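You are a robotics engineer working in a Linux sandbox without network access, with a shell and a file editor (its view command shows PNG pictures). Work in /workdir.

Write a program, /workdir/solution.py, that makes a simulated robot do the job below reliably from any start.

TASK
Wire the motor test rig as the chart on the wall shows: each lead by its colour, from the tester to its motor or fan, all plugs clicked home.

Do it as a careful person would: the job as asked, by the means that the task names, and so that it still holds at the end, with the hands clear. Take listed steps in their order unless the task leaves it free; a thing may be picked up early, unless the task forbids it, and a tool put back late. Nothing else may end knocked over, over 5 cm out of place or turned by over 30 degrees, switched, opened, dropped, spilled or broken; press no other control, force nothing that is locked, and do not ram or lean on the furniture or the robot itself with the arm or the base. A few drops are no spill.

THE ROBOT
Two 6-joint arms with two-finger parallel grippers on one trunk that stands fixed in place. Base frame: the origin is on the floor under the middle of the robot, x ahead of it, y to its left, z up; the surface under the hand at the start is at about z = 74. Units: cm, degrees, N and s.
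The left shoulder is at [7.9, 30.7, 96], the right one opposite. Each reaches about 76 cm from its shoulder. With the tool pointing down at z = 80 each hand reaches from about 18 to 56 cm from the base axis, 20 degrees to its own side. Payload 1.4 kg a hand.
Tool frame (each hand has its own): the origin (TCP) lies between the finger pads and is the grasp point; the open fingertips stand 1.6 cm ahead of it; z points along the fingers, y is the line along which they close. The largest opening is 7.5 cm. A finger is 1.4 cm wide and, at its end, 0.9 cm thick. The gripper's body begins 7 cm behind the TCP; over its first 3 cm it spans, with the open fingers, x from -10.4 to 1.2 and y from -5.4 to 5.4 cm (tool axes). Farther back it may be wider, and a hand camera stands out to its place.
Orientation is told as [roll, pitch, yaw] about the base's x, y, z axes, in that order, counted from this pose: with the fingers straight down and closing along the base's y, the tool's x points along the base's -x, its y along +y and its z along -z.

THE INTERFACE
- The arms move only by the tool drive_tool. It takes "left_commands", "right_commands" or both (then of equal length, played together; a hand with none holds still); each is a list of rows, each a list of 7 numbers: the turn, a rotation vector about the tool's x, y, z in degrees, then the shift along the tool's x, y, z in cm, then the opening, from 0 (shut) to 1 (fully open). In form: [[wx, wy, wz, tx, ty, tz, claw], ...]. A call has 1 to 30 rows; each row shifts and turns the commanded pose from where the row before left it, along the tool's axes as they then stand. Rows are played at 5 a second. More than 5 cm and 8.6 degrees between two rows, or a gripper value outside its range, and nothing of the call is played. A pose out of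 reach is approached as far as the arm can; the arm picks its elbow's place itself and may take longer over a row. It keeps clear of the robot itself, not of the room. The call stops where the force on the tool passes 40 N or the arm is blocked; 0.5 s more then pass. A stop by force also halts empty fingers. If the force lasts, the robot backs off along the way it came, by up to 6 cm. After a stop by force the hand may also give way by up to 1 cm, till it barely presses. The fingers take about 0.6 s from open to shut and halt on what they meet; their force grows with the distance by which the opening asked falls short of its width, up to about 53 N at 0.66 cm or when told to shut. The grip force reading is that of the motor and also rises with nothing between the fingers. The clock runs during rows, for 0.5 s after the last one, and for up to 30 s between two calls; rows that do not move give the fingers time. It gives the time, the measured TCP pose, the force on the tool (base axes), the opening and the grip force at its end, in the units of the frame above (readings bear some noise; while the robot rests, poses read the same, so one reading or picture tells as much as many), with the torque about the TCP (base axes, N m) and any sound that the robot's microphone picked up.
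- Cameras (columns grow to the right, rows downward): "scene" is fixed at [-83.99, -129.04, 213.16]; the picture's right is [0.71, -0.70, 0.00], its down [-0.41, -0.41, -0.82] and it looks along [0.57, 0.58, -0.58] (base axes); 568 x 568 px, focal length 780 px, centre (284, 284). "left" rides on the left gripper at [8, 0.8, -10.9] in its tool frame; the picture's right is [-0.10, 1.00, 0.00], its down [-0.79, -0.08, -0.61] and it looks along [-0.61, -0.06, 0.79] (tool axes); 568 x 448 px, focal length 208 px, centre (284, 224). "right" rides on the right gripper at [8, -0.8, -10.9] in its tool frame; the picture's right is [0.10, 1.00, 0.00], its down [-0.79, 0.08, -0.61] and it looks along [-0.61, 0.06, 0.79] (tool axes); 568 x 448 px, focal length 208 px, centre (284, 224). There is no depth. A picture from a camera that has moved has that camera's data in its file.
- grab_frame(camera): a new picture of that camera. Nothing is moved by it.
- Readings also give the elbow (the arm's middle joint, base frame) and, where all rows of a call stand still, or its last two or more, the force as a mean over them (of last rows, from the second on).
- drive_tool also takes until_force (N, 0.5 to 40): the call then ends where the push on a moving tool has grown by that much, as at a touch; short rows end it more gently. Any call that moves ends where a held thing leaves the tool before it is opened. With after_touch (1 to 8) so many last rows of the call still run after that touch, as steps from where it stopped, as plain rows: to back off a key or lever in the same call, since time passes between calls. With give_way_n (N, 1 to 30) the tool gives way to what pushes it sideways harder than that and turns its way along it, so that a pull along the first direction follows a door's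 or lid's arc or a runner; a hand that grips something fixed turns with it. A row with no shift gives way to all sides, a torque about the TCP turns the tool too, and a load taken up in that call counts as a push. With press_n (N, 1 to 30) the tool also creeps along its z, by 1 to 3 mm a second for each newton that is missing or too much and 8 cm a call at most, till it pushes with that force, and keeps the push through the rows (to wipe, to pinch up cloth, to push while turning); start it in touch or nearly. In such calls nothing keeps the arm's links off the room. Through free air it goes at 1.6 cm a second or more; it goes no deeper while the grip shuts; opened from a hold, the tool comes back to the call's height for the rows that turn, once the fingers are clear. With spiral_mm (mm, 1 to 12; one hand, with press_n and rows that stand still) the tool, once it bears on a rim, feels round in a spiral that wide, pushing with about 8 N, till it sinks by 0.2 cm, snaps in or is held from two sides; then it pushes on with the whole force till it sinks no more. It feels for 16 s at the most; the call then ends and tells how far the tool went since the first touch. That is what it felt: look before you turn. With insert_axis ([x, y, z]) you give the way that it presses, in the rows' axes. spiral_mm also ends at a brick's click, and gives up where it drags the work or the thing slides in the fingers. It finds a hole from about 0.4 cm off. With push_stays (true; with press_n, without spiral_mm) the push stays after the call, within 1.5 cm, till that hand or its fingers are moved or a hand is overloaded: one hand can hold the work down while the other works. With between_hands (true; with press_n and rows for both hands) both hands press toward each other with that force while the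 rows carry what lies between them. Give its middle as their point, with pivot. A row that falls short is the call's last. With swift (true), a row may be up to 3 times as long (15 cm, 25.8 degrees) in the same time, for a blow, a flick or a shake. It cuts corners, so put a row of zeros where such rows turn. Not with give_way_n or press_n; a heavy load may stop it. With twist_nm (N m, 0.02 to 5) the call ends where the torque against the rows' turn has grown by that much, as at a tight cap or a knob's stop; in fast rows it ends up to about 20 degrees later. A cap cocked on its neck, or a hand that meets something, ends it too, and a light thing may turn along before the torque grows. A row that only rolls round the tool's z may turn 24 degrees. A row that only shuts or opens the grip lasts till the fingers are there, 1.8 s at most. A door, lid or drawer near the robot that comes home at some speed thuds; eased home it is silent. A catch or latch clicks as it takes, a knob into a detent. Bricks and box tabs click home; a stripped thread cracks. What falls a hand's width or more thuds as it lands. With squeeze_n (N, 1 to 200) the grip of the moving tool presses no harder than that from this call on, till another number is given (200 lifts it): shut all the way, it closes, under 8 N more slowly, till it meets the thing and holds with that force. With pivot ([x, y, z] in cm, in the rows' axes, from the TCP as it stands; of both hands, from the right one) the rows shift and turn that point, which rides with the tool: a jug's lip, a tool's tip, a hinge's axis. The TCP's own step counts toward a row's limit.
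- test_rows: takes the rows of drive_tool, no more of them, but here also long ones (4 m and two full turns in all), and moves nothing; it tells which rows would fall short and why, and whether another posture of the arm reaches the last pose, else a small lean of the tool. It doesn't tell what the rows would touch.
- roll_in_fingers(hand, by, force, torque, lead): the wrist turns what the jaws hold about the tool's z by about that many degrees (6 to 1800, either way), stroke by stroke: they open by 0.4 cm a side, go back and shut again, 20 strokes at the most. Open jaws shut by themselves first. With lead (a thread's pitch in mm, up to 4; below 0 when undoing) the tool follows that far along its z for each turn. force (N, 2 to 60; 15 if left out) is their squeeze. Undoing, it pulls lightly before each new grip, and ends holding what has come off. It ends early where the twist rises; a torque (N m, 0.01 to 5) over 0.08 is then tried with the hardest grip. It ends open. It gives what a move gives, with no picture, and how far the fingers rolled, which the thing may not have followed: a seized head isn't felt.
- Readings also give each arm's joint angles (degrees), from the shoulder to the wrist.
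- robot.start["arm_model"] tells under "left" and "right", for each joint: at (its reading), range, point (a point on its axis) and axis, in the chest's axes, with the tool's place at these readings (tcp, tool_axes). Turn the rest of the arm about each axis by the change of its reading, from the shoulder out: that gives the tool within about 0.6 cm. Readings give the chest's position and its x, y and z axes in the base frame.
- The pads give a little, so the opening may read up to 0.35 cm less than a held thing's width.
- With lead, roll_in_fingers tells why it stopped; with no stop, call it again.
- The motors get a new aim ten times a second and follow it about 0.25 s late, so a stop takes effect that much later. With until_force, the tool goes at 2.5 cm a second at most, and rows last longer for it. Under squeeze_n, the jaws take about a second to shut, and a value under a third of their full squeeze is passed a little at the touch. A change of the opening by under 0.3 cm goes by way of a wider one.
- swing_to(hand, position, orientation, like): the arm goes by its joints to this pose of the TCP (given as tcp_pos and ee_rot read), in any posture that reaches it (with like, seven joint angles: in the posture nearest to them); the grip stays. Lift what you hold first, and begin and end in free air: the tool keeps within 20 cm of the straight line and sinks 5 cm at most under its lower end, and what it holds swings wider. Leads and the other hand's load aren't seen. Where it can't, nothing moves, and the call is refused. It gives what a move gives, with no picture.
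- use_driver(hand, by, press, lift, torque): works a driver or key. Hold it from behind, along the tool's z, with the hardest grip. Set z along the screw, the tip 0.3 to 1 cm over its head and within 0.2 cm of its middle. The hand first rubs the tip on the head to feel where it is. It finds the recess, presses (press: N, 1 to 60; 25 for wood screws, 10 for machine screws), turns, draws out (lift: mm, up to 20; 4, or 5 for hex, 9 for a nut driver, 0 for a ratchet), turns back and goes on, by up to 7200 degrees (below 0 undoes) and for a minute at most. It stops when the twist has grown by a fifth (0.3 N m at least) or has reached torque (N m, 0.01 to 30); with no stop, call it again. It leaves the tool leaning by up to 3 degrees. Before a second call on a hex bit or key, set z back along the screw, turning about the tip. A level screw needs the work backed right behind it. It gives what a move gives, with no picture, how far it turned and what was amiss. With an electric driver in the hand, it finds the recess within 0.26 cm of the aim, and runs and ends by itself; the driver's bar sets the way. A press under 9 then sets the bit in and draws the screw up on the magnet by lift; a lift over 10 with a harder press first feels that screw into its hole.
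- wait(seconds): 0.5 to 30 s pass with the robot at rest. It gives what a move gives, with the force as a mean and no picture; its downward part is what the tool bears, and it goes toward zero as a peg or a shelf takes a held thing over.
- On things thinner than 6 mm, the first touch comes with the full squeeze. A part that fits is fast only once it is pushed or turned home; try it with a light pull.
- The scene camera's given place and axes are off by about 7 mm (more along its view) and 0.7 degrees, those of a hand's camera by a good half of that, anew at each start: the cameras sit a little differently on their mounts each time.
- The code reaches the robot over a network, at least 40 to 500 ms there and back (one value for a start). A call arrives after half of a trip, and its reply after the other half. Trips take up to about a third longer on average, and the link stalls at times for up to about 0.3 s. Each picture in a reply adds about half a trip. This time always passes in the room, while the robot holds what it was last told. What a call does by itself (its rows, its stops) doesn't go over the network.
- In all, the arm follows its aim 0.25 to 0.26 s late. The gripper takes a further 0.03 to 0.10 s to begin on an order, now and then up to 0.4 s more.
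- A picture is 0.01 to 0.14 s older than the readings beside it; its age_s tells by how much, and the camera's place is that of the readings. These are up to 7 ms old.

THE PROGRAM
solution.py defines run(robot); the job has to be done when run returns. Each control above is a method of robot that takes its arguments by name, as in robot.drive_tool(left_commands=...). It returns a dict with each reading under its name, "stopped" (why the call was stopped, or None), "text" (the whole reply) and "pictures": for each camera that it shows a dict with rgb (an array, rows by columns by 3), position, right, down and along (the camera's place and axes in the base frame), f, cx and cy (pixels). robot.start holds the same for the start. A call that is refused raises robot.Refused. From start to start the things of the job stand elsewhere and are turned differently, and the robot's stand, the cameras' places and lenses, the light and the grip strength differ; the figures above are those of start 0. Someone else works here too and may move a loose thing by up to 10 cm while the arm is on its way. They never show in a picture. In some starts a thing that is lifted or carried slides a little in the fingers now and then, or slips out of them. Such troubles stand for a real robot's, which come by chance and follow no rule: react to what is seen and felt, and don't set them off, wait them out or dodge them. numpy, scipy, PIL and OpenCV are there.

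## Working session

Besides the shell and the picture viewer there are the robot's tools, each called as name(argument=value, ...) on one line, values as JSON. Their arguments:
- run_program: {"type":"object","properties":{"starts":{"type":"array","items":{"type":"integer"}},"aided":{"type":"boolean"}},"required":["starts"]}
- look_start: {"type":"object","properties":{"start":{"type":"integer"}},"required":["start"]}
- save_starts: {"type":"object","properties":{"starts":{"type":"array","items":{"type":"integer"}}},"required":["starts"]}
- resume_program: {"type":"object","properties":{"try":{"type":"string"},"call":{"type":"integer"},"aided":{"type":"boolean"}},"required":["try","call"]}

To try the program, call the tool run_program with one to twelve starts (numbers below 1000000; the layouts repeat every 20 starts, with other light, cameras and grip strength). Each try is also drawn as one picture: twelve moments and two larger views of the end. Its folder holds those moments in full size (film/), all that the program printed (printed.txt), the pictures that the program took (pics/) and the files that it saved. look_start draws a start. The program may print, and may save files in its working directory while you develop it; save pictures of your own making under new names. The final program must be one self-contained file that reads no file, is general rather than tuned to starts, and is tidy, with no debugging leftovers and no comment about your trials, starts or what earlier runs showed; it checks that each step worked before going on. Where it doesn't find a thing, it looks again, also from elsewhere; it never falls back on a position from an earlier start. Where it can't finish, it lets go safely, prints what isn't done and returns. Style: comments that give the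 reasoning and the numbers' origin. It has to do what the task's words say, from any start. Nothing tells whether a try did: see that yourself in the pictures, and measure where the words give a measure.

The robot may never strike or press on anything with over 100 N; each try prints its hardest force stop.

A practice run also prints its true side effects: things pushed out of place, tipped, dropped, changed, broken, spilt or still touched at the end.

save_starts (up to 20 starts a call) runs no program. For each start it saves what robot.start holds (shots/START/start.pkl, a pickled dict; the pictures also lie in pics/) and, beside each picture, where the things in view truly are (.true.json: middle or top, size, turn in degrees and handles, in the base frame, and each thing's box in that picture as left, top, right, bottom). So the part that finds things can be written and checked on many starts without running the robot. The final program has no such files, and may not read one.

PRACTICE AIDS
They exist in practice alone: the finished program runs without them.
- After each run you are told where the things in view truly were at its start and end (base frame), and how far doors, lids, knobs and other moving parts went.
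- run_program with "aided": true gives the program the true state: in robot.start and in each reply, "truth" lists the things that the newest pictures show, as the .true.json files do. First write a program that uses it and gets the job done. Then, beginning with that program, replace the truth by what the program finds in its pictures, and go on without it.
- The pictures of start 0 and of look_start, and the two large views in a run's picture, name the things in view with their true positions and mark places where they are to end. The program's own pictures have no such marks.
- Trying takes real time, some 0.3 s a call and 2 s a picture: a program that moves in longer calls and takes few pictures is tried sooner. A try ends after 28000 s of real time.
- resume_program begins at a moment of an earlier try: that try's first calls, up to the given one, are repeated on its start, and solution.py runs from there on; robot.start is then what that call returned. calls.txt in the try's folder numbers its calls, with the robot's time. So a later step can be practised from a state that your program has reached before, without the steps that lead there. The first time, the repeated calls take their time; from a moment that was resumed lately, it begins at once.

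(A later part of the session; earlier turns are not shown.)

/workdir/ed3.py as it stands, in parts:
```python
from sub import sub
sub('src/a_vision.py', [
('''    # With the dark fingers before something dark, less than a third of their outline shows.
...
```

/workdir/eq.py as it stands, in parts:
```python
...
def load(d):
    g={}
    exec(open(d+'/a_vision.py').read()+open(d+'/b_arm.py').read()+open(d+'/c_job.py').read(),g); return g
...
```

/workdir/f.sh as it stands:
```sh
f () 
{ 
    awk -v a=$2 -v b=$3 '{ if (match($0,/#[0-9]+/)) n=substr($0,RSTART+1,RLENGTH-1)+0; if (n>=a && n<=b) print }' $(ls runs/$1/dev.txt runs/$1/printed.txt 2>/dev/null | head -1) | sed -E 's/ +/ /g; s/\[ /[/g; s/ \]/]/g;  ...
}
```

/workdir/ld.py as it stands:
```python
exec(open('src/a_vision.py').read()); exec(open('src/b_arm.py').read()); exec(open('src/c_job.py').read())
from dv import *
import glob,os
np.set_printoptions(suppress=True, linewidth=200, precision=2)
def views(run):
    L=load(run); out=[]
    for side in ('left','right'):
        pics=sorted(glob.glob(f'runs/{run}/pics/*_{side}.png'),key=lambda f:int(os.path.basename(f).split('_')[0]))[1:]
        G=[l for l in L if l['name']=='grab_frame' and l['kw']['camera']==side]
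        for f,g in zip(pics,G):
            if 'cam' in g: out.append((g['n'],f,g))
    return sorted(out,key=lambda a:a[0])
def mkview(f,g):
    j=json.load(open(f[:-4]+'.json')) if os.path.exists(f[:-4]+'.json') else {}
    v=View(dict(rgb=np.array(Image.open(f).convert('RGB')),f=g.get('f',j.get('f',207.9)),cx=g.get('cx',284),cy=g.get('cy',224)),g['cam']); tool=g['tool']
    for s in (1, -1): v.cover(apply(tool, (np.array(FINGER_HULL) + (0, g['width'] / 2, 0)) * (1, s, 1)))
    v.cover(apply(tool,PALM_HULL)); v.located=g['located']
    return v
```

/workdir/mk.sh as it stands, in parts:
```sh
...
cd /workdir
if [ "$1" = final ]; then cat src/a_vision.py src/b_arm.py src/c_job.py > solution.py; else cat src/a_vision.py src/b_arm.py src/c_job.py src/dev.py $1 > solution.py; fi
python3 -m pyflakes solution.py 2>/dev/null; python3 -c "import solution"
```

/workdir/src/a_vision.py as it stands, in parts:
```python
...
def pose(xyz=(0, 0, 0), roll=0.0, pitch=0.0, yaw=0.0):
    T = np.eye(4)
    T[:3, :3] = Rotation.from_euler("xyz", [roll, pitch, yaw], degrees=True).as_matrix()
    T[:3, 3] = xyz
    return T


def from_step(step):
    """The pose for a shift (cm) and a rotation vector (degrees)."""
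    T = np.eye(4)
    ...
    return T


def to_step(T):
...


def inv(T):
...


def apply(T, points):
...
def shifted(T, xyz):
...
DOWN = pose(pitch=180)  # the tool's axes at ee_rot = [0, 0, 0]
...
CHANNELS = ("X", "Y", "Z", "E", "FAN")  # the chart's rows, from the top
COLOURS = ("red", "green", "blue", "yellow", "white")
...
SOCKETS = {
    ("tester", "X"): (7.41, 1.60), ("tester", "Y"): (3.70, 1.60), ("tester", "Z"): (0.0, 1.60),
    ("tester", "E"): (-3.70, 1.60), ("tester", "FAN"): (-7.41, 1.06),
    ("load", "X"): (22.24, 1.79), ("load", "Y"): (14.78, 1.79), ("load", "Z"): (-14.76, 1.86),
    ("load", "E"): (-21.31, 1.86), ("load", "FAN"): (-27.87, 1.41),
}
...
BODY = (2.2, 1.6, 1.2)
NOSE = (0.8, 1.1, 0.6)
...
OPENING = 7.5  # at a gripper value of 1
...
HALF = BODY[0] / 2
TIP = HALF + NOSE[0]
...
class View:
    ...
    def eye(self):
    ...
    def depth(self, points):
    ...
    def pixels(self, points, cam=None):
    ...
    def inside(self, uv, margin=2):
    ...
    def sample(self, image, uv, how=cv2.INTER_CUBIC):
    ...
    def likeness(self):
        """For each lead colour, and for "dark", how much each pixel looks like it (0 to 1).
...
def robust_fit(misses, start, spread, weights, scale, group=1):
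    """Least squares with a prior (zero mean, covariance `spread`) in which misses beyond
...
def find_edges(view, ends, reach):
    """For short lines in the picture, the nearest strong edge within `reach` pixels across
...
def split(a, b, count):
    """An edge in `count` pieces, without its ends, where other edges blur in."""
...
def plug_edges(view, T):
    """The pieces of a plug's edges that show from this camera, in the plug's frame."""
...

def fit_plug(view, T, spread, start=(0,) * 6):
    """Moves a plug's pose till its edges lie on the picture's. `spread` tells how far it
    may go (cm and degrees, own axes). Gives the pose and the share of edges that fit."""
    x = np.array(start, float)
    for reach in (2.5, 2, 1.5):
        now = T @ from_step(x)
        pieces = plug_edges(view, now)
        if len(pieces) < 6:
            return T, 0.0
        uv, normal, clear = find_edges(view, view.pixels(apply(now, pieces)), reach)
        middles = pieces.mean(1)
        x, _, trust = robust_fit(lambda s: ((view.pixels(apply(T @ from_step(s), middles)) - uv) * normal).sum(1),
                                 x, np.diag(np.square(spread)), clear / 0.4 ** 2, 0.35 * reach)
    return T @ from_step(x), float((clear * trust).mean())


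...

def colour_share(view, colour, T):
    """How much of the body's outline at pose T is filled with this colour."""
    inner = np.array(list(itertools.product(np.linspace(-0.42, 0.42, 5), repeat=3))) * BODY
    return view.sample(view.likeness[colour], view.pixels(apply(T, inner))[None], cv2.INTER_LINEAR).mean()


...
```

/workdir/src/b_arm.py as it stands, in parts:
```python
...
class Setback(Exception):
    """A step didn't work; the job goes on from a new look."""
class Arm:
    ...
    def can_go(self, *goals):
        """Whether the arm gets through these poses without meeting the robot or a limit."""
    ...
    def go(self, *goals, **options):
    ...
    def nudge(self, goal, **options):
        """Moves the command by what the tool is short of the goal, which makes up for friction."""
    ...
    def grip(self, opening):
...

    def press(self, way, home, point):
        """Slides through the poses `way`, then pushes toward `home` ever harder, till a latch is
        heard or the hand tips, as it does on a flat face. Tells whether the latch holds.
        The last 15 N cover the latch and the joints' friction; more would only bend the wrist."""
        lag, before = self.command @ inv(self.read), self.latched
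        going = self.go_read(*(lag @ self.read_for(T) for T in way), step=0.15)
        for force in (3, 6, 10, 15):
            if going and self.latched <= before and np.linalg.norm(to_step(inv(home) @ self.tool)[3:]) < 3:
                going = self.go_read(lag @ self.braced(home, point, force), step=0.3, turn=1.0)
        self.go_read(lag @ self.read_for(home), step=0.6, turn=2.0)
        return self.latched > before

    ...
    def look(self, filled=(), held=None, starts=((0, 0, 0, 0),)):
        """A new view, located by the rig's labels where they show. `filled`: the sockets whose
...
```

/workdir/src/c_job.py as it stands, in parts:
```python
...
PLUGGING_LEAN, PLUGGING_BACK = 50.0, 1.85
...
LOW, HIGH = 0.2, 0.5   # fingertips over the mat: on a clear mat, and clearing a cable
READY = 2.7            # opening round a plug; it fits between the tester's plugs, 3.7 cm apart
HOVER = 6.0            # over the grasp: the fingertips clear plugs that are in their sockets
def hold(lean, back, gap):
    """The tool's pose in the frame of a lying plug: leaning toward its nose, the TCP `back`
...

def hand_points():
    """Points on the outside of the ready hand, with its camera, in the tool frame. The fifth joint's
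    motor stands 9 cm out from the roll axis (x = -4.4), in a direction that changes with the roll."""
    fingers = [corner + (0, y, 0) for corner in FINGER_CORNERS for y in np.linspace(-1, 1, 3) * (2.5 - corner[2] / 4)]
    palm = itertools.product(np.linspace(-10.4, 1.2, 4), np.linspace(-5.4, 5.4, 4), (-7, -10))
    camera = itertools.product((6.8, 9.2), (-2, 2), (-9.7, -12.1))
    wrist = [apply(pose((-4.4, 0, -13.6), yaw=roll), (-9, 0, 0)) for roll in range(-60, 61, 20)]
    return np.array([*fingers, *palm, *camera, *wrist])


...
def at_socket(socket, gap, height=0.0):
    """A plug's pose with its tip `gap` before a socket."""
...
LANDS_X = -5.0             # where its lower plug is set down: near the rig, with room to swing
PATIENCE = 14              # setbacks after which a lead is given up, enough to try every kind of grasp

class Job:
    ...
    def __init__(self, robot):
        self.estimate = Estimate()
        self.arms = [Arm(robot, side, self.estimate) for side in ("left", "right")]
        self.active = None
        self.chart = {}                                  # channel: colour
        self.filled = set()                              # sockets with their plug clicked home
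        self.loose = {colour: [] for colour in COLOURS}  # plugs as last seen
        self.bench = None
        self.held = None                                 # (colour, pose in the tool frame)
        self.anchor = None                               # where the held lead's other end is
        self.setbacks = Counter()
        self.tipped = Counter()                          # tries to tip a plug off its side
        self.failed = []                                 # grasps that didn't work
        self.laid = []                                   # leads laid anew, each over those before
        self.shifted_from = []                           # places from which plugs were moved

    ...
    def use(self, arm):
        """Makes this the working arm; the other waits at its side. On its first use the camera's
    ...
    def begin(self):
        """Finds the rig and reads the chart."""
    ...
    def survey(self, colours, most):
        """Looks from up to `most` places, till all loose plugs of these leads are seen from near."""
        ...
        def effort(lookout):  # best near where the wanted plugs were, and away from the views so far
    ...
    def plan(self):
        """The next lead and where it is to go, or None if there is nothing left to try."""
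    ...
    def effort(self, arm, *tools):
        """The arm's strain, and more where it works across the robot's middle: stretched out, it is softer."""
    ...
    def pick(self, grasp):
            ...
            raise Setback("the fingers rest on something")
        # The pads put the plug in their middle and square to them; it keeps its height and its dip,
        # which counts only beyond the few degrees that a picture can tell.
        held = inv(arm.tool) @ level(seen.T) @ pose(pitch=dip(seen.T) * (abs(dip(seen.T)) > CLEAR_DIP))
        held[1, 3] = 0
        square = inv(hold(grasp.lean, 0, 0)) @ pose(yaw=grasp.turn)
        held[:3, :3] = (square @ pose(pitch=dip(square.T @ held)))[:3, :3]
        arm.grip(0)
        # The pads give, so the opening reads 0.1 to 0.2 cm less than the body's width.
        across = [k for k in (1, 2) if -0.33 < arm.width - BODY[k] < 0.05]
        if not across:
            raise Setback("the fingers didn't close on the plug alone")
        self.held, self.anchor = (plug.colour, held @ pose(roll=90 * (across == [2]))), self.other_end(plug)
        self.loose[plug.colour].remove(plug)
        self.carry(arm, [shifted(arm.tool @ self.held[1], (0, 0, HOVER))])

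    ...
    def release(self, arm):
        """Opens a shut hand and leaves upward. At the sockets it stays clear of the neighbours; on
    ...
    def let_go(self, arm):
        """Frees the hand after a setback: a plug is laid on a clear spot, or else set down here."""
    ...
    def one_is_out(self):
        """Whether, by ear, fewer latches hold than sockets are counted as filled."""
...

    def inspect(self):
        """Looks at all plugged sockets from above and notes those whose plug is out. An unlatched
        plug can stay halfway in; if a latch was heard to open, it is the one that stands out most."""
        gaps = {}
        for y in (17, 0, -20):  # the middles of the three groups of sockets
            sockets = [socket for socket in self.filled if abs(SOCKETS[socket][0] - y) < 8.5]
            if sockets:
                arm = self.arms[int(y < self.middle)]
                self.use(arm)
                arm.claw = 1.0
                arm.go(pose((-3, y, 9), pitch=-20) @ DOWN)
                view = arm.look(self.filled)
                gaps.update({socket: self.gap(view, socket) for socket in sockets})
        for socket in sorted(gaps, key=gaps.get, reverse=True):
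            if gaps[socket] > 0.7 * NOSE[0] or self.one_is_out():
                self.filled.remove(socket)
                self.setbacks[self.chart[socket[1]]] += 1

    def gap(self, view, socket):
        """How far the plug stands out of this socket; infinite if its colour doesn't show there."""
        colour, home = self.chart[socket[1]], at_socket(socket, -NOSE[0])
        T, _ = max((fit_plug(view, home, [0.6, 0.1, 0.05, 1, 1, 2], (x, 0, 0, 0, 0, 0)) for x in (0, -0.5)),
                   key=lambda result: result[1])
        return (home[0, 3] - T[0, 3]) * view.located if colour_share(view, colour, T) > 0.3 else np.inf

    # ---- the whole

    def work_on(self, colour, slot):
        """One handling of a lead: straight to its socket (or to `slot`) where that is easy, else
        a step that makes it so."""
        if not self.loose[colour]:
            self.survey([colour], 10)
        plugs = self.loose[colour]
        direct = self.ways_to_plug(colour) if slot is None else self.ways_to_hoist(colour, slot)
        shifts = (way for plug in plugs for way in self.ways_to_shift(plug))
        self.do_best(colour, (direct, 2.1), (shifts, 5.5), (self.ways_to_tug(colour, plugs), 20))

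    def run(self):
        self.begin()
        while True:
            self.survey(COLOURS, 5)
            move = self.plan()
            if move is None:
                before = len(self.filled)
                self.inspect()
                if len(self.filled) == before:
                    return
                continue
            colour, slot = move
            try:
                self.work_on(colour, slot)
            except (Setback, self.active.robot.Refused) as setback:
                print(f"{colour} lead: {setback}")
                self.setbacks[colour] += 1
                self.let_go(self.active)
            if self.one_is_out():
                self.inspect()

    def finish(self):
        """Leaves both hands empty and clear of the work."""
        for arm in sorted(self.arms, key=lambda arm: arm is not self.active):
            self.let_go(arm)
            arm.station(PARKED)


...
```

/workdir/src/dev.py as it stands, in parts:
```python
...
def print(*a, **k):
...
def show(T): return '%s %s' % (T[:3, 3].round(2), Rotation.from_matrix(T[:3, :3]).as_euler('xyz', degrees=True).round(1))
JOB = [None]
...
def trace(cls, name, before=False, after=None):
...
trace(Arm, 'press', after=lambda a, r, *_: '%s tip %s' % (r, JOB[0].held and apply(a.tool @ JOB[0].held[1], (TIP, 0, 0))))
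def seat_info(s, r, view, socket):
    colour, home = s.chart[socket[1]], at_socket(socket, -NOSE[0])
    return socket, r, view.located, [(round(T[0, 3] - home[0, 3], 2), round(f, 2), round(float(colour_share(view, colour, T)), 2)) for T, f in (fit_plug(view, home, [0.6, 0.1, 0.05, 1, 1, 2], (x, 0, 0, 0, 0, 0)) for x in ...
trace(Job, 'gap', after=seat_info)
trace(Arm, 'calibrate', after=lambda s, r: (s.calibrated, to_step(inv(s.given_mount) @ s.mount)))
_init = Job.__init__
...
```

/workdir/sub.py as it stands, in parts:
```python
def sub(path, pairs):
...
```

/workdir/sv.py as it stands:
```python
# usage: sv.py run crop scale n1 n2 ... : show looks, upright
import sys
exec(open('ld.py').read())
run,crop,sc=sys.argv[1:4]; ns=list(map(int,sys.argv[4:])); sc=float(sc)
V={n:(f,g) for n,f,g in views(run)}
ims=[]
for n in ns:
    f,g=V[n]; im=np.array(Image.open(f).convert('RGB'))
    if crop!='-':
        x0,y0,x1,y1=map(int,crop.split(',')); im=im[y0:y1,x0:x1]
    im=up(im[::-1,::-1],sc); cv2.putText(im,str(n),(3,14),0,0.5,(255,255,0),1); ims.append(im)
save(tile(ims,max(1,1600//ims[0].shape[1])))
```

View /workdir/view/a.png

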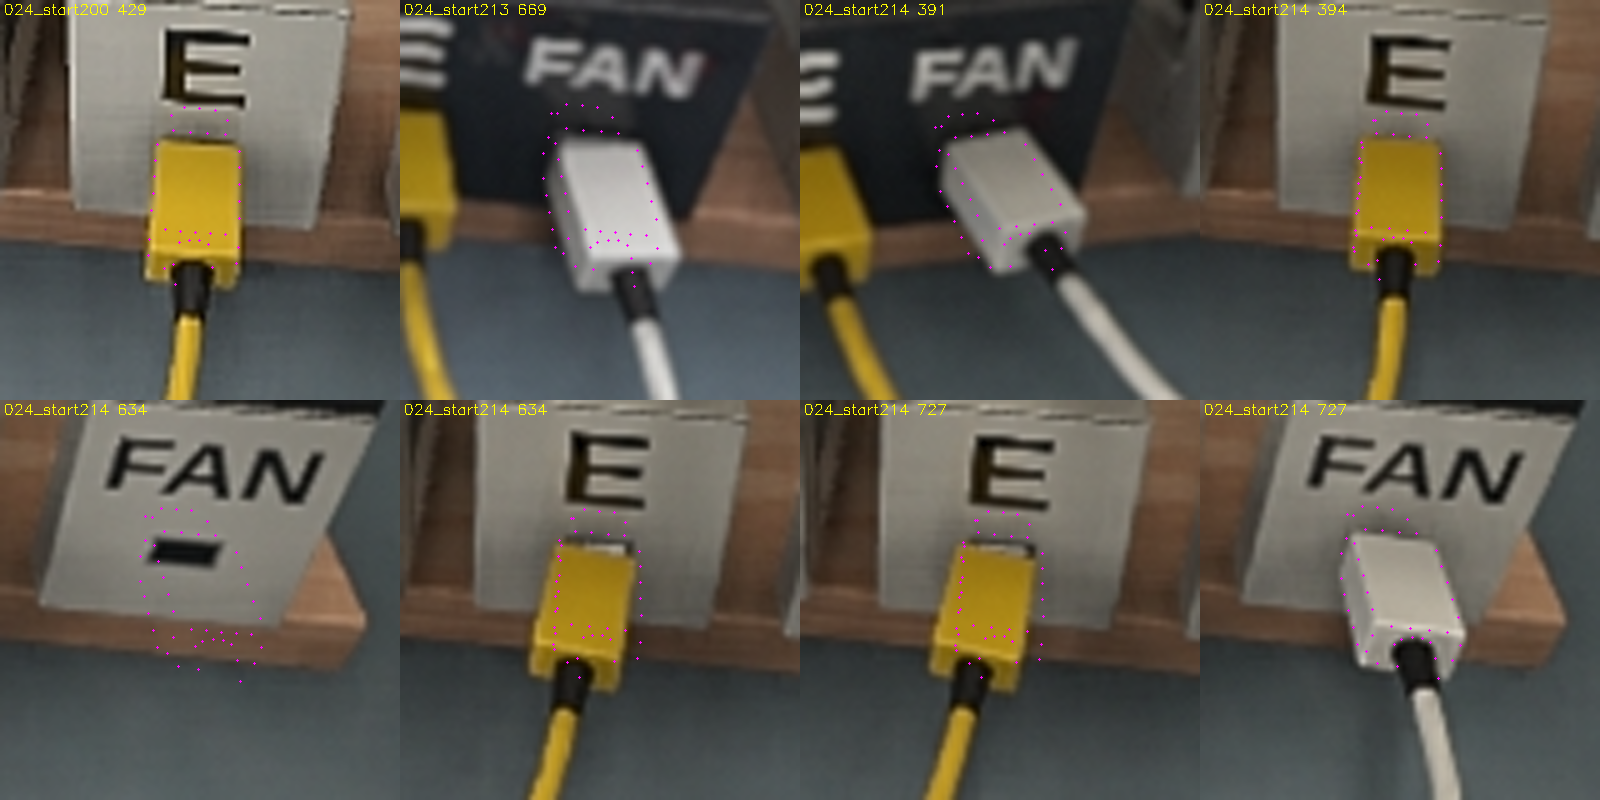

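```bash
cd /workdir; cat > so.py <<'EOF'
import sys,re
exec(open('ld.py').read())
CH=dict(zip(CHANNELS,COLOURS))
def stands_off(view,socket):
    colour, home = CH[socket[1]], at_socket(socket, -NOSE[0])
    mouth = view.pixels([[(0, SOCKETS[socket][0] + aside, -0.15) for aside in (-0.3, 0, 0.3)]])
    m=view.sample(view.likeness[colour], mouth, cv2.INTER_LINEAR).mean()
    starts=[(0,0,0,0,0,0),(-0.3,0,0,0,0,0),(-0.1,-0.2,0,0,0,8),(-0.1,0.2,0,0,0,-8),(-0.1,0,-0.2,0,-8,0)]
    fits=[fit_plug(view, home, [0.3,0.2,0.15,2,5,6], s) for s in starts]
    T,f=max(fits,key=lambda r:r[1])
    rear=apply(T,(-HALF,0,0)); h=apply(home,(-HALF,0,0))
    return m,np.linalg.norm(rear-h),np.linalg.norm(view.pixels(rear)-view.pixels(h))*view.depth(h)/view.f,to_step(inv(home)@T),f,fits[0][1]
rows=[]
for r in sys.argv[1:]:
  for d in sorted(glob.glob(f'runs/{r}_start*')):
    run=d[5:]; V={k:(f,g) for k,f,g in views(run)}; C={}
    for l in open(d+'/dev.txt'):
        m=re.search(r"#(\d+) (gap|seated) -> \(\('(\w+)', '(\w+)'\)",l)
        if m:
            n=int(m[1]); sock=(m[3],m[4])
            if n not in C: C[n]=mkview(*V[n])
            rows.append((run,n,sock)+stands_off(C[n],sock))
import pickle; pickle.dump(rows,open('so.pkl','wb'))
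print(np.percentile([r[3] for r in rows],[0,1,2,5,50]), np.percentile([r[4] for r in rows],[10,50,75,90,95]), np.percentile([r[5] for r in rows],[10,50,75,90,95]))
for r in sorted(rows,key=lambda r:-r[5])[:45]: print(r[0],r[1],r[2],'m %.2f d %.2f p %.2f'%r[3:6],r[6].round(1),'%.2f %.2f'%r[7:])
EOF
python3 so.py 024 022
```

```text
[0.   0.72 1.   1.   1.  ] [0.06 0.15 0.2  0.28 0.33] [0.04 0.09 0.15 0.22 0.28]
024_start213 669 ('tester', 'FAN') m 1.00 d 0.54 p 0.53 [-0.5 -0.1  0.3 -0.7 -8.3  6.6] 0.51 0.34
024_start214 727 ('load', 'E') m 0.72 d 0.45 p 0.46 [ -0.2   0.2   0.1  -0.1 -12.9  -8.3] 0.61 0.37
022_start122 508 ('load', 'E') m 0.50 d 0.43 p 0.45 [ -0.4   0.1   0.1   0.3 -15.5  -1.3] 0.59 0.55
022_start153 624 ('load', 'Z') m 0.99 d 0.41 p 0.44 [-0.3  0.1 -0.1  0.2 -8.5 -4.3] 0.50 0.44
024_start214 634 ('load', 'E') m 0.73 d 0.42 p 0.42 [ -0.2   0.2   0.1   0.1 -12.5  -7.5] 0.58 0.37
024_start214 391 ('tester', 'FAN') m 1.00 d 0.40 p 0.37 [-0.2 -0.1  0.3 -1.3 -2.6  7.6] 0.45 0.34
022_start153 622 ('tester', 'FAN') m 1.00 d 0.37 p 0.36 [-0.2 -0.1  0.2 -0.7 -0.8  7. ] 0.48 0.42
022_start124 483 ('tester', 'FAN') m 1.00 d 0.35 p 0.36 [-0.2 -0.2  0.1 -1.5  4.1  5.2] 0.72 0.65
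024_start215 556 ('load', 'Z') m 1.00 d 0.31 p 0.34 [-0.2  0.1  0.  -1.  -5.7 -6.9] 0.54 0.53
022_start131 491 ('load', 'E') m 1.00 d 0.29 p 0.30 [-0.2  0.1  0.1  0.1 -9.  -4.8] 0.51 0.50
024_start202 743 ('tester', 'E') m 1.00 d 0.32 p 0.30 [-0.1 -0.1  0.2 -0.8 -1.8  6.8] 0.50 0.46
022_start133 569 ('tester', 'FAN') m 1.00 d 0.34 p 0.29 [-0.2 -0.1  0.3 -0.2 -3.7  5.4] 0.53 0.46
024_start203 544 ('load', 'FAN') m 1.00 d 0.35 p 0.29 [-0.2  0.2  0.   0.2 -1.3 -5.5] 0.64 0.63
024_start212 557 ('tester', 'FAN') m 1.00 d 0.32 p 0.29 [-0.2 -0.1  0.1 -1.1  1.6  4.1] 0.72 0.70
024_start200 429 ('load', 'E') m 1.00 d 0.27 p 0.29 [ -0.2   0.    0.1   0.1 -13.5   0.3] 0.75 0.75
022_start130 393 ('tester', 'E') m 1.00 d 0.28 p 0.27 [-0.1 -0.1  0.2  3.1 -5.   7.3] 0.50 0.50
024_start212 557 ('tester', 'E') m 1.00 d 0.27 p 0.27 [-0.1 -0.1  0.1  0.6 -0.9  5.3] 0.66 0.57
024_start214 801 ('load', 'Z') m 1.00 d 0.32 p 0.27 [-0.   0.2 -0.1 -1.  -3.3 -6. ] 0.51 0.45
022_start157 448 ('load', 'X') m 1.00 d 0.28 p 0.26 [-0.1 -0.  -0.1 -0.6 -9.1 -1. ] 0.62 0.57
022_start133 566 ('load', 'X') m 1.00 d 0.36 p 0.26 [ 0.1 -0.1 -0.2  1.  -4.6  5. ] 0.59 0.58
024_start214 727 ('load', 'Z') m 1.00 d 0.27 p 0.26 [-0.   0.2 -0.1 -0.7 -0.3 -5.5] 0.57 0.52
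022_start123 536 ('load', 'Z') m 1.00 d 0.25 p 0.26 [-0.   0.1  0.  -0.9 -0.2 -5.5] 0.66 0.66
024_start233 727 ('tester', 'FAN') m 1.00 d 0.24 p 0.25 [-0.1 -0.1  0.1 -0.6  1.1  4.7] 0.74 0.73
024_start214 798 ('tester', 'FAN') m 1.00 d 0.26 p 0.25 [-0.1 -0.1 -0.1 -0.4 11.5  1.8] 0.44 0.42
024_start202 741 ('load', 'X') m 1.00 d 0.24 p 0.25 [ 0.  -0.1 -0.1  4.2  2.7  5.5] 0.51 0.51
024_start214 634 ('load', 'Z') m 1.00 d 0.30 p 0.24 [ 0.   0.2 -0.1 -1.1 -3.2 -5.5] 0.54 0.53
024_start219 439 ('load', 'E') m 1.00 d 0.22 p 0.24 [-0.2  0.  -0.1 -1.  -3.2 -3.6] 0.51 0.49
022_start122 553 ('load', 'Z') m 1.00 d 0.24 p 0.23 [-0.1  0.1 -0.  -0.6 -4.2 -4.9] 0.48 0.47
022_start122 588 ('load', 'Z') m 1.00 d 0.30 p 0.23 [-0.   0.1 -0.1 -0.8 -6.3 -6.3] 0.50 0.50
022_start122 508 ('load', 'Z') m 1.00 d 0.20 p 0.22 [-0.1  0.1 -0.  -0.2 -0.2 -3.2] 0.49 0.47
022_start157 453 ('load', 'E') m 1.00 d 0.22 p 0.22 [-0.2  0.1 -0.  -0.1 -1.  -4.3] 0.51 0.44
022_start123 534 ('tester', 'FAN') m 1.00 d 0.24 p 0.21 [-0.1 -0.1  0.1 -0.5  3.8  2.2] 0.75 0.75
022_start123 534 ('tester', 'E') m 1.00 d 0.21 p 0.21 [-0.  -0.1  0.   0.5 -1.1  4.6] 0.71 0.61
024_start202 743 ('tester', 'FAN') m 1.00 d 0.26 p 0.21 [-0.2 -0.   0.2  0.1 -1.9  3.7] 0.53 0.53
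022_start127 484 ('load', 'E') m 1.00 d 0.26 p 0.21 [-0.2  0.1  0.1 -0.1 -1.9 -2.9] 0.61 0.53
022_start131 491 ('load', 'FAN') m 1.00 d 0.26 p 0.21 [-0.2  0.1  0.1  0.1 -4.3 -1. ] 0.52 0.52
022_start127 484 ('load', 'Z') m 1.00 d 0.35 p 0.21 [ 0.1  0.2 -0.1 -1.  -4.1 -6.3] 0.48 0.48
022_start124 486 ('load', 'E') m 1.00 d 0.21 p 0.20 [-0.2  0.   0.  -0.1 -3.3  0.1] 0.60 0.58
024_start203 544 ('load', 'Z') m 1.00 d 0.20 p 0.20 [-0.1  0.1 -0.  -1.2 -3.  -3.9] 0.55 0.54
022_start122 588 ('load', 'FAN') m 1.00 d 0.30 p 0.20 [-0.2  0.2  0.1  0.3 -1.3 -3.8] 0.59 0.59
022_start130 396 ('load', 'FAN') m 1.00 d 0.25 p 0.20 [-0.1  0.1  0.  -0.4 -0.8 -4.5] 0.61 0.60
024_start214 394 ('load', 'Z') m 1.00 d 0.23 p 0.20 [-0.   0.1 -0.1 -1.2 -0.8 -3.8] 0.56 0.56
024_start215 554 ('tester', 'X') m 1.00 d 0.19 p 0.20 [-0.1  0.1  0.   0.1 -1.2 -5. ] 0.60 0.58
024_start233 729 ('load', 'Z') m 1.00 d 0.23 p 0.20 [-0.   0.1 -0.1 -1.5 -2.  -3.7] 0.65 0.64
024_start200 427 ('tester', 'FAN') m 1.00 d 0.22 p 0.20 [-0.2 -0.1  0.1 -1.6  1.1  2.8] 0.73 0.73
```

```bash
cd /workdir; cat > so2.py <<'EOF'
import sys,re,pickle
src=open('so.py').read().split('rows=[]')[0]; exec(src)
rows=pickle.load(open('so.pkl','rb'))
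seen=set()
for r in sorted(rows,key=lambda r:-r[5])[:24]:
    run,n,sock=r[:3]
    if (run,sock) in seen: continue
    seen.add((run,sock)); out=[]
    for k,f,g in views(run):
        if k<=n and sock in g['filled'] and g['located']:
            v=mkview(f,g); h=at_socket(sock,-NOSE[0])[:3,3]; uv=v.pixels(h)
            if np.linalg.norm(v.eye-h)<29 and v.inside(uv,15) and v.free[int(uv[1]),int(uv[0])] and v.eye[2]>12:
                s=stands_off(v,sock); out.append('%d:%.0f/%.0f'%(k,s[3][4],s[3][5]))
    print(run,sock,' '.join(out))
EOF
python3 so2.py
```

```text
024_start213 ('tester', 'FAN') 349:-7/3 422:-6/3 429:-4/3 445:-8/11 494:-6/9 500:-5/7 669:-8/7
024_start214 ('load', 'E') 394:-8/0 634:-13/-7 727:-13/-8
022_start122 ('load', 'E') 508:-16/-1
022_start153 ('load', 'Z') 300:-3/-2 622:-9/-4 624:-8/-4
024_start214 ('tester', 'FAN') 391:-3/8
022_start153 ('tester', 'FAN') 622:-1/7
022_start124 ('tester', 'FAN') 483:4/5
024_start215 ('load', 'Z') 554:-1/-5 556:-6/-7
022_start131 ('load', 'E') 491:-9/-5
024_start202 ('tester', 'E') 743:-2/7
022_start133 ('tester', 'FAN') 373:-5/7 430:-7/7 569:-4/5
024_start203 ('load', 'FAN') 544:-1/-5
024_start212 ('tester', 'FAN') 557:2/4
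024_start200 ('load', 'E') 429:-13/0
022_start130 ('tester', 'E') 393:-5/7
024_start212 ('tester', 'E') 557:-1/5
024_start214 ('load', 'Z') 391:2/-3 394:-1/-4 518:2/-3 631:3/-4 634:-3/-5 724:2/-4 727:-0/-6 798:2/-4 801:-3/-6
022_start157 ('load', 'X') 448:-9/-1
022_start133 ('load', 'X') 502:1/1 566:-5/5
022_start123 ('load', 'Z') 534:3/-4 536:-0/-5
024_start233 ('tester', 'FAN') 425:2/2 727:1/5
```

```bash
cd /workdir; cat > ed4.py <<'EOF'
from sub import sub
sub('src/a_vision.py', [
('''def fit_plug(view, T, spread, start=(0,) * 6):
    """Moves a plug's pose till its edges lie on the picture's. `spread` tells how far it
    may go (cm and degrees, own axes). Gives the pose and the share of edges that fit."""
    x = np.array(start, float)
    for reach in (2.5, 2, 1.5):
        now = T @ from_step(x)
        pieces = plug_edges(view, now)
        if len(pieces) < 6:
            return T, 0.0
        uv, normal, clear = find_edges(view, view.pixels(apply(now, pieces)), reach)
        middles = pieces.mean(1)
        x, _, trust = robust_fit(lambda s: ((view.pixels(apply(T @ from_step(s), middles)) - uv) * normal).sum(1),
                                 x, np.diag(np.square(spread)), clear / 0.4 ** 2, 0.35 * reach)
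    return T @ from_step(x), float((clear * trust).mean())
''','''def fit_plug(view, T, spread, start=(0,) * 6, pivot=0.0):
    """Moves a plug's pose till its edges lie on the picture's. `spread` tells how far it may go
    (cm and degrees, own axes, about the point at x = `pivot`). Gives the pose and the share of
    edges that fit."""
    x, to_pivot, back = np.array(start, float), T @ pose((pivot, 0, 0)), pose((-pivot, 0, 0))

    def moved(step):
        return to_pivot @ from_step(step) @ back

    for reach in (2.5, 2, 1.5):
        pieces = plug_edges(view, moved(x))
        if len(pieces) < 6:
            return T, 0.0
        uv, normal, clear = find_edges(view, view.pixels(apply(moved(x), pieces)), reach)
        middles = pieces.mean(1)
        x, _, trust = robust_fit(lambda s: ((view.pixels(apply(moved(s), middles)) - uv) * normal).sum(1),
                                 x, np.diag(np.square(spread)), clear / 0.4 ** 2, 0.35 * reach)
    return moved(x), float((clear * trust).mean())
'''),
])
EOF
python3 ed4.py; python3 - <<'EOF'
s=open('so.py').read()
s=s.replace("starts=[(0,0,0,0,0,0),(-0.3,0,0,0,0,0),(-0.1,-0.2,0,0,0,8),(-0.1,0.2,0,0,0,-8),(-0.1,0,-0.2,0,-8,0)]","starts=[(0,0,0,0,0,0),(-0.3,0,0,0,0,0),(-0.1,0,0,0,0,7),(-0.1,0,0,0,0,-7),(-0.1,0,0,0,-10,0)]")
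s=s.replace("[0.3,0.2,0.15,2,5,6], s)","[0.2,0.08,0.03,2,6,6], s, HALF+NOSE[0]/2)").replace("key=lambda r:-r[5])[:45]","key=lambda r:-r[4])[:36]")
open('so.py','w').write(s)
EOF
python3 so.py 024 022
```

```text
[0.   0.72 1.   1.   1.  ] [0.07 0.18 0.26 0.35 0.44] [0.03 0.09 0.15 0.22 0.28]
024_start214 634 ('load', 'E') m 0.73 d 0.78 p 0.33 [  0.2   0.1  -0.4  -0.2 -15.7  -4.3] 0.53 0.53
024_start200 429 ('load', 'E') m 1.00 d 0.71 p 0.25 [  0.1  -0.   -0.4   0.  -15.8   0.5] 0.70 0.70
024_start214 727 ('load', 'E') m 0.72 d 0.71 p 0.42 [  0.1   0.2  -0.3  -0.6 -13.5  -8.2] 0.51 0.38
024_start214 634 ('load', 'FAN') m 0.00 d 0.69 p 0.15 [-0.4  0.1  0.3 -0.9 13.1 -2.3] 0.29 0.29
024_start213 666 ('load', 'X') m 1.00 d 0.68 p 0.12 [  0.2   0.1  -0.4  -0.4 -13.4  -4.2] 0.56 0.53
024_start214 798 ('tester', 'FAN') m 1.00 d 0.68 p 0.25 [-0.4  0.   0.3 -0.9 12.3  0. ] 0.41 0.36
022_start122 508 ('load', 'E') m 0.50 d 0.58 p 0.54 [-0.6  0.1 -0.   0.1 -0.9 -1.5] 0.58 0.46
022_start153 624 ('load', 'Z') m 0.99 d 0.56 p 0.42 [ -0.1   0.2  -0.3   0.1 -10.7  -5.9] 0.53 0.48
022_start122 503 ('load', 'X') m 1.00 d 0.54 p 0.12 [  0.2   0.1  -0.3   0.  -10.5  -2.6] 0.48 0.47
022_start157 448 ('load', 'X') m 1.00 d 0.50 p 0.24 [  0.    0.   -0.3  -1.  -10.8  -1.7] 0.65 0.62
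022_start131 491 ('load', 'E') m 1.00 d 0.46 p 0.29 [ 0.   0.1 -0.2  0.5 -9.3 -4.7] 0.47 0.46
024_start213 669 ('tester', 'FAN') m 1.00 d 0.46 p 0.37 [-0.4 -0.1  0.1 -0.9  4.8  3.5] 0.41 0.37
024_start215 556 ('load', 'Z') m 1.00 d 0.45 p 0.33 [-0.   0.2 -0.2 -0.9 -6.6 -7.5] 0.53 0.53
022_start130 393 ('tester', 'E') m 1.00 d 0.44 p 0.28 [ 0.1 -0.2 -0.1  2.3 -5.5  6.9] 0.46 0.41
022_start122 588 ('load', 'Z') m 1.00 d 0.44 p 0.22 [ 0.1  0.2 -0.2 -0.8 -6.9 -6.7] 0.51 0.50
022_start132 505 ('tester', 'X') m 1.00 d 0.43 p 0.19 [ 0.1  0.1 -0.2  0.5 -9.5 -0.4] 0.60 0.59
024_start214 391 ('tester', 'FAN') m 1.00 d 0.43 p 0.36 [ 0.  -0.2 -0.1 -1.6 -3.3  8.5] 0.41 0.35
024_start214 394 ('load', 'E') m 1.00 d 0.43 p 0.12 [ 0.1 -0.  -0.2 -0.8 -9.1 -0. ] 0.64 0.60
022_start127 484 ('load', 'Z') m 1.00 d 0.41 p 0.21 [ 0.1  0.2 -0.1 -0.9 -5.2 -6.7] 0.48 0.48
024_start233 724 ('load', 'X') m 1.00 d 0.40 p 0.18 [ 0.  -0.  -0.2  0.8 -8.6  0.1] 0.56 0.55
022_start127 482 ('tester', 'X') m 1.00 d 0.40 p 0.08 [ 0.2  0.1 -0.2 -0.3 -7.7 -1.9] 0.55 0.55
022_start133 569 ('tester', 'FAN') m 1.00 d 0.39 p 0.32 [ 0.  -0.2 -0.1 -0.9 -4.4  8.1] 0.50 0.41
022_start122 553 ('load', 'Z') m 1.00 d 0.39 p 0.22 [ 0.1  0.2 -0.2 -0.7 -5.7 -5.9] 0.48 0.48
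024_start217 409 ('load', 'Z') m 1.00 d 0.39 p 0.16 [ 0.1  0.1 -0.2 -1.3 -6.7 -4.9] 0.48 0.48
022_start153 622 ('tester', 'FAN') m 1.00 d 0.38 p 0.39 [-0.  -0.2 -0.  -0.8 -0.9  8.4] 0.47 0.40
024_start214 798 ('tester', 'E') m 1.00 d 0.37 p 0.17 [ 0.1 -0.1 -0.1  1.5 -5.8  5.3] 0.50 0.50
022_start122 550 ('tester', 'E') m 1.00 d 0.37 p 0.11 [ 0.1 -0.1 -0.2  0.9 -7.3  3.2] 0.53 0.53
024_start202 743 ('tester', 'E') m 1.00 d 0.36 p 0.30 [ 0.1 -0.2 -0.  -0.2 -2.2  6.9] 0.48 0.39
022_start124 483 ('tester', 'FAN') m 1.00 d 0.35 p 0.36 [-0.2 -0.2  0.1 -1.5  4.2  5.2] 0.72 0.67
022_start123 536 ('load', 'E') m 1.00 d 0.35 p 0.13 [ 0.1  0.  -0.2 -0.2 -7.3 -2.1] 0.66 0.65
022_start122 505 ('tester', 'E') m 1.00 d 0.35 p 0.12 [ 0.1 -0.1 -0.2  1.4 -7.   2.8] 0.52 0.52
024_start212 559 ('load', 'E') m 1.00 d 0.35 p 0.12 [ 0.1  0.1 -0.2 -0.5 -7.2 -1.8] 0.60 0.60
022_start131 489 ('tester', 'Z') m 1.00 d 0.35 p 0.14 [ 0.1 -0.1 -0.2  0.3 -7.1  1.9] 0.48 0.48
024_start200 427 ('tester', 'E') m 1.00 d 0.35 p 0.10 [ 0.1 -0.1 -0.2  1.1 -6.7  3.6] 0.64 0.62
022_start122 585 ('tester', 'E') m 1.00 d 0.35 p 0.12 [ 0.1 -0.1 -0.2  1.2 -6.8  3.8] 0.53 0.53
024_start214 634 ('load', 'Z') m 1.00 d 0.34 p 0.24 [ 0.1  0.2 -0.1 -1.2 -3.7 -5.6] 0.53 0.53
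```

```bash
cd /workdir; cat > ed5.py <<'EOF'
from sub import sub
import re
s=open('ed4.py').read()
ns={}
class Rec:
    def __call__(self,p,pairs): self.pairs=pairs
rec=Rec(); exec(s.replace('from sub import sub',''),{'sub':rec})
sub('src/a_vision.py',[(b,a) for a,b in rec.pairs])
sub('src/a_vision.py',[('''def colour_share(view, colour, T):
''','''def rear_offset(view, home):
    """How the rear of a plug in its socket is off the pose `home`, across the line of sight. The
    socket leaves it 3 mm outward and some 8 degrees, so the fit starts from each of those."""
    starts = ((0, 0, 0, 0, 0, 0), (-0.3, 0, 0, 0, 0, 0), (-0.1, -0.2, 0, 0, 0, 8), (-0.1, 0.2, 0, 0, 0, -8),
              (-0.1, 0, -0.2, 0, -8, 0))
    T, _ = max((fit_plug(view, home, (0.3, 0.2, 0.15, 2, 5, 6), start) for start in starts),
               key=lambda result: result[1])
    rear, wanted = apply(T, (-HALF, 0, 0)), apply(home, (-HALF, 0, 0))
    along = (wanted - view.eye) / np.linalg.norm(wanted - view.eye)
    return (rear - wanted) - along * ((rear - wanted) @ along)


def colour_share(view, colour, T):
''')])
sub('src/b_arm.py',[
('''    def press(self, way, home, point):
''','''    def press(self, way, home, point, forces=(3, 6, 10, 15)):
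'''),
('''        for force in (3, 6, 10, 15):
''','''        for force in forces:
''')])
s=open('src/c_job.py').read()
a=s.index('    def inspect(self):'); b=s.index('    # ---- the whole')
s=s[:a]+'''    def inspect(self):
        """Looks at all plugged sockets from above and strikes out those whose plug is out.
        Gives the ones whose plug stands askew or proud."""
        offsets = {}
        for y in (17, 0, -20):  # the middles of the three groups of sockets
            sockets = [socket for socket in self.filled if abs(SOCKETS[socket][0] - y) < 8.5]
            if sockets:
                arm = self.arms[int(y < self.middle)]
                self.use(arm)
                arm.claw = 1.0
                arm.go(pose((-3, y, 9), pitch=-20) @ DOWN)
                view = arm.look(self.filled)
                offsets.update({socket: self.offset(view, socket) for socket in sockets})
        # An unlatched plug can stay halfway in; if a latch was heard to open, it is the one that is off most.
        for socket in sorted(offsets, key=offsets.get, reverse=True):
            if offsets[socket] == np.inf or self.one_is_out():
                self.filled.remove(socket)
                self.setbacks[self.chart[socket[1]]] += 1
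        return [socket for socket in sorted(self.filled, key=SOCKETS.get) if offsets[socket] > ASKEW]

    def offset(self, view, socket):
        """How far the plug in this socket is off its place; infinite if the mouth shows instead of it."""
        home = at_socket(socket, -NOSE[0])
        mouth = view.pixels([[(0, home[1, 3] + aside, -0.15) for aside in (-0.3, 0, 0.3)]])
        if view.sample(view.likeness[self.chart[socket[1]]], mouth, cv2.INTER_LINEAR).mean() < 0.2:
            return np.inf
        return np.linalg.norm(rear_offset(view, home))

    def press_again(self, socket):
        """Takes a latched plug that its cable has drawn askew, and pushes it home and square."""
        self.pressed[socket] += 1
        plug = at_socket(socket, -NOSE[0])
        home = plug @ hold(PLUGGING_LEAN, PLUGGING_BACK, LOW)
        arm = min(self.arms, key=lambda arm: self.effort(arm, home) + 0.2 * (arm is not self.active))
        self.use(arm)
        arm.claw = READY / OPENING
        over = shifted(home, (-0.5, 0, HOVER))
        if not (arm.can_go(over, home) and arm.go(over)):
            raise Setback("the hand didn't get over the socket")
        for height in (3, 1.8, 0, 0):
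            # Seen from behind, the offset is sideways and in height; the plug may also stand out.
            _, y, z = rear_offset(arm.look(self.filled), plug)
            if not arm.nudge(shifted(home, (-0.2, y, z + height)), until_force=22):
                raise Setback("the hand didn't get down to the socket")
        arm.grip(0)
        if not closed_on(arm.width, BODY[1]):
            raise Setback("the fingers didn't close on the plug alone")
        arm.press([home], home, at_socket(socket, -TIP)[:3, 3], forces=(3, 6))
        for _ in range(2):  # the plug follows the hand, which friction has left off its aim
            arm.look(self.filled, inv(home) @ plug)
            arm.nudge(home)
        self.release(arm)

'''+s[b:]
a=s.index('    def run(self):'); b=s.index('    def finish(self):')
s=s[:a]+'''    def attempt(self, colour, step, *arguments):
        """Does a step on this lead; if it fails, frees the hand and notes the setback."""
        try:
            step(*arguments)
        except (Setback, self.active.robot.Refused) as setback:
            print(f"{colour} lead: {setback}")
            self.setbacks[colour] += 1
            self.let_go(self.active)

    def run(self):
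        self.begin()
        while True:
            self.survey(COLOURS, 5)
            move = self.plan()
            if move:
                self.attempt(move[0], self.work_on, *move)
                if self.one_is_out():
                    self.inspect()
                continue
            before = len(self.filled)
            # If it is askew again after two pushes, its cable holds it so; it is latched all the same.
            askew = [socket for socket in self.inspect() if self.pressed[socket] < 2]
            if len(self.filled) == before and not askew:
                return
            for socket in askew:
                self.attempt(self.chart[socket[1]], self.press_again, socket)

'''+s[b:]
open('src/c_job.py','w').write(s)
sub('src/c_job.py',[
('''PATIENCE = 14 ''','''ASKEW = 0.25               # a plug's rear off its place by more is turned 5 degrees or stands proud
PATIENCE = 14 '''),
('''        self.failed = []   ''','''        self.pressed = Counter()                         # second pushes on plugs in their sockets
        self.failed = []   '''),
('''        # The pads give, so the opening reads 0.1 to 0.2 cm less than the body's width.
        across = [k for k in (1, 2) if -0.33 < arm.width - BODY[k] < 0.05]
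''','''        across = [k for k in (1, 2) if closed_on(arm.width, BODY[k])]
'''),
('''def hand_points():
''','''def closed_on(opening, width):
    """Whether the shut fingers have a thing of this width between them. The pads give, so the
    opening reads up to a third of a centimetre less."""
    return -0.33 < opening - width < 0.05


def hand_points():
'''),
])
s=open('src/dev.py').read()
a=s.index('def seat_info'); b=s.index("trace(Arm, 'calibrate'")
s=s[:a]+'''trace(Job, 'offset', after=lambda s, r, view, socket: '%s %.2f %s' % (socket, r, view.located))
trace(Job, 'press_again', True)
_rear = rear_offset
def rear_offset(view, home):
    r = _rear(view, home); a = JOB[0].active
    if view.eye[2] < 16: print('   #%d rear' % a.robot.n, r, 'tool', show(a.tool @ inv(hold(PLUGGING_LEAN, PLUGGING_BACK, LOW))), 'eye', view.eye)
    return r
'''+s[b:]
open('src/dev.py','w').write(s)
EOF
python3 ed5.py; ./mk.sh; awk 'length>120 {print FILENAME": "FNR": "length}' src/[abc]_*.py; ./lf.sh 024_start202 130 | head -40
```

```text
PLAN ('white', -30) caught br rb_ wy yw awkward 0s
  #16 hoist <right white [-9 -1 -3] [1 -2 11] l 40> -30
PLAN ('red', 37) caught br rb_ awkward 0s
  #44 hoist <left red [-6 -10 -3] [0 -2 3] l 40> 37
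PLAN ('blue', -16) caught awkward b 0s
  #80 hoist <right blue [-10 -15 -3] [1 -2 -42 ] l 40> -16 { #85 stopped in row 2 (right hand): the force on the tool changed by as much as was asked; the commanded pose now lies on the row'} !! the hand didn't get down to the plug
PLAN ('blue', -17) caught awkward b 0s
  #102 hoist <right blue [-12 -17 -3] [0 -1 -27] l 40> -17 { #107 stopped in row 2 (right hand): the force on the tool changed by as much as was asked; the commanded pose now lies on the row} !! the hand didn't get down to the plug
PLAN ('blue', -17) caught awkward b 0s
  #124 hoist <right blue [-12 -17 -3] [1 -1 -26] l 20> -17 { #129 stopped in row 2 (right hand): the force on the tool changed by as much as was asked; the commanded pose now lies on the row} !! the hand didn't get down to the plug
PLAN ('blue', -16) caught awkward b 0s
  #146 hoist <right blue [-11 -15 -3] [1 -2 -42] l 20> -16 !! the fingers rest on something
PLAN ('blue', -16) caught awkward b 0s
  #166 hoist <right blue [-11 -15 -3] [0 -2 -42] l 0> -16 !! the fingers rest on something
PLAN ('yellow', 8) caught awkward b 0s
  #187 hoist <left yellow [-4 5 -3] [1 -2 18] l 40> 8
PLAN ('green', 24) caught awkward b 0s
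  #223 hoist <left green [-8 21 -3] [2 -2 -28] l 40> 24
PLAN ('blue', -17) caught awkward b 0s
  #258 hoist <right blue [-12 -17 -3] [0 -2 -26] l 40> -17 { #263 stopped in row 2 (right hand): the force on the tool changed by as much as was asked; the commanded pose now lies on the row} !! the hand didn't get down to the plug
PLAN ('blue', -17) caught awkward b 0s
  #278 tug <right blue [-17 -14 -3] [0 0 -29] l -10> [-6 3 0 ]
PLAN ('white', -30) caught awkward 0s
  #299 hoist <right white [-11 -26 -3 ] [-2 -1 26] l 40> -30
PLAN ('green', 24) caught awkward 0s
  #332 hoist <left green [-8 21 -3] [-0 -0 4] l 40> 24
PLAN ('green', 21) caught awkward g 0s
  #364 hoist <left green [-9 23 -3 ] [92 -2 0] l 40> 21
PLAN ('yellow', 8) caught awkward 0s
  #396 hoist <left yellow [-9 5 -2] [0 0 15 ] l 40> 8
PLAN ('blue', None) caught awkward 0s
  #429 plug_in <right blue [-14 -13 -3] [-2 -2 -43] l 50> ('tester', 'Z') OK
PLAN ('blue', None) caught awkward 0s
  #464 plug_in <left blue [-16 -16 -3] [1 -1 -75] l 50> ('load', 'Z') OK
PLAN ('yellow', None) caught awkward 0s
  #494 plug_in <right yellow [-8 5 -3] [-2 -1 19] l 50> ('tester', 'E') OK
PLAN ('yellow', None) caught awkward 0s
  #528 plug_in <right yellow [-9 11 -3] [-3 -1 50] l 50> ('load', 'E') OK
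PLAN ('green', None) caught awkward 0s
```

```bash
cd /workdir; . ./f.sh; f 024_start202 76 176 | grep -v "survey\|ways\|plan" | cut -c1-170; python3 sv.py 024_start202 - 0.93 $(python3 - <<'EOF'
exec(open('ld.py').read())
print(*[n for n,f,g in views('024_start202') if n in (82,84,104,106,148,150,152,154)][:6])
EOF
)
```

```text
 #76 look l ok tool [-19.08 29.51 12.91] [-1.3 4.7 -2.8] corr [0.41 -0.36 0.13] [-0.5 -0.5 0.1]
#80 t139 hoist <right blue [-10.88 -15.9 -3.64] [1.3 -2.5 -42.] s0.41 lean 40 back 0.9 turn 0> -16
 #82 follow blue [-12.31 -17.28 -3.57] [1.6 -0.5 -26.6] s0.67 rel [-0.01 1.97 9.11] 
 #82 follow blue [-11.08 -15.88 -3.41] [-0.5 0. -42.3] s0.64 rel [-0.51 0.04 8.95] 
 #84 follow blue [-12.35 -17.17 -3.47] [1. -0.5 -27.1] s0.60 rel [-0.77 0.06 3.43] 
 #85 stopped in row 2 (right hand): the force on the tool changed by as much as was asked; the commanded pose now lies on the row's line, as far along as the tool got
blue lead: the hand didn't get down to the plug
#102 t175 hoist <right blue [-12.27 -17.33 -3.67] [0.4 -1.2 -27.3] s0.40 lean 40 back 0.9 turn 0> -17
 #104 follow blue [-10.66 -15.99 -3.78] [-1.1 -1.7 -43.] s0.62 rel [-0.89 -2.35 9.43] 
 #104 follow blue [-12.39 -17.19 -3.46] [1.3 -0.5 -27.] s0.70 rel [-0.51 -0.15 9.11] 
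 #106 follow blue [-12.38 -17.14 -3.43] [1.2 -0.5 -26.] s0.65 rel [-0.57 -0.17 3.31] 
 #107 stopped in row 2 (right hand): the force on the tool changed by as much as was asked; the commanded pose now lies on the row's line, as far along as the tool got
blue lead: the hand didn't get down to the plug
#124 t210 hoist <right blue [-12.33 -17.27 -3.57] [1.2 -1.3 -26.9] s0.42 lean 20 back 0.5 turn 0> -17
 #126 follow blue [-10.86 -15.92 -3.7] [-1.2 -2. -43.1] s0.61 rel [-0.65 -2.08 9.64] 
 #126 follow blue [-12.33 -17.21 -3.57] [1. -1.3 -27.1] s0.68 rel [-0.48 -0. 9.51] 
 #128 follow blue [-12.44 -17.17 -3.42] [1.3 -0.6 -27.6] s0.64 rel [-0.23 -0.02 3.46] 
 #129 stopped in row 2 (right hand): the force on the tool changed by as much as was asked; the commanded pose now lies on the row's line, as far along as the tool got
blue lead: the hand didn't get down to the plug
#146 t243 hoist <right blue [-11.04 -15.89 -3.41] [1.1 -2. -42.1] s0.42 lean 20 back 0.5 turn 0> -16
 #148 follow blue [-11.03 -15.89 -3.44] [-0.1 -0.6 -42.6] s0.65 rel [-0.49 0.02 9.63] 
 #148 follow blue [-11.03 -15.89 -3.44] [-0. -0.6 -42.6] s0.65 rel [-0.5 0.02 9.63] 
 #150 follow blue [-11.1 -15.85 -3.44] [-0.3 -0.4 -43.] s0.61 rel [-0.25 -0.07 3.31] 
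 #152 look r NOT LOCATED tool [-11.32 -15.8 -1.37] [-0.4 -19.8 -42.7] corr [-0.01 -0.08 0.03] [-0. 0. 0.1]
 #152 follow blue [-11.09 -15.99 -3.65] [-0.4 -0.4 -42.9] s0.63 rel [-0.3 -0.02 2.28] 
blue lead: the fingers rest on something
#166 t272 hoist <right blue [-11.09 -15.92 -3.37] [0.3 -2.3 -42.5] s0.42 lean 0 back 0.2 turn 0> -16
 #168 follow blue [-11.03 -15.89 -3.42] [1.4 -0.8 -42.4] s0.68 rel [-0.13 -0.15 9.53] 
 #168 follow blue [-11.03 -15.89 -3.41] [1.4 -0.9 -42.4] s0.68 rel [-0.13 -0.15 9.53] 
 #170 follow blue [-11.05 -15.9 -3.51] [0.9 -1.1 -42.5] s0.64 rel [-0.01 0.03 3.47] 
 #172 look r NOT LOCATED tool [-11.08 -15.84 -1.45] [-0.1 -0.1 -42.4] corr [0.01 -0.09 -0.03] [0. 0.1 0.1]
 #172 follow blue [-11.16 -15.82 -3.65] [-1.3 -0.9 -42.7] s0.63 rel [0.07 0.04 2.2] 
blue lead: the fingers rest on something
```

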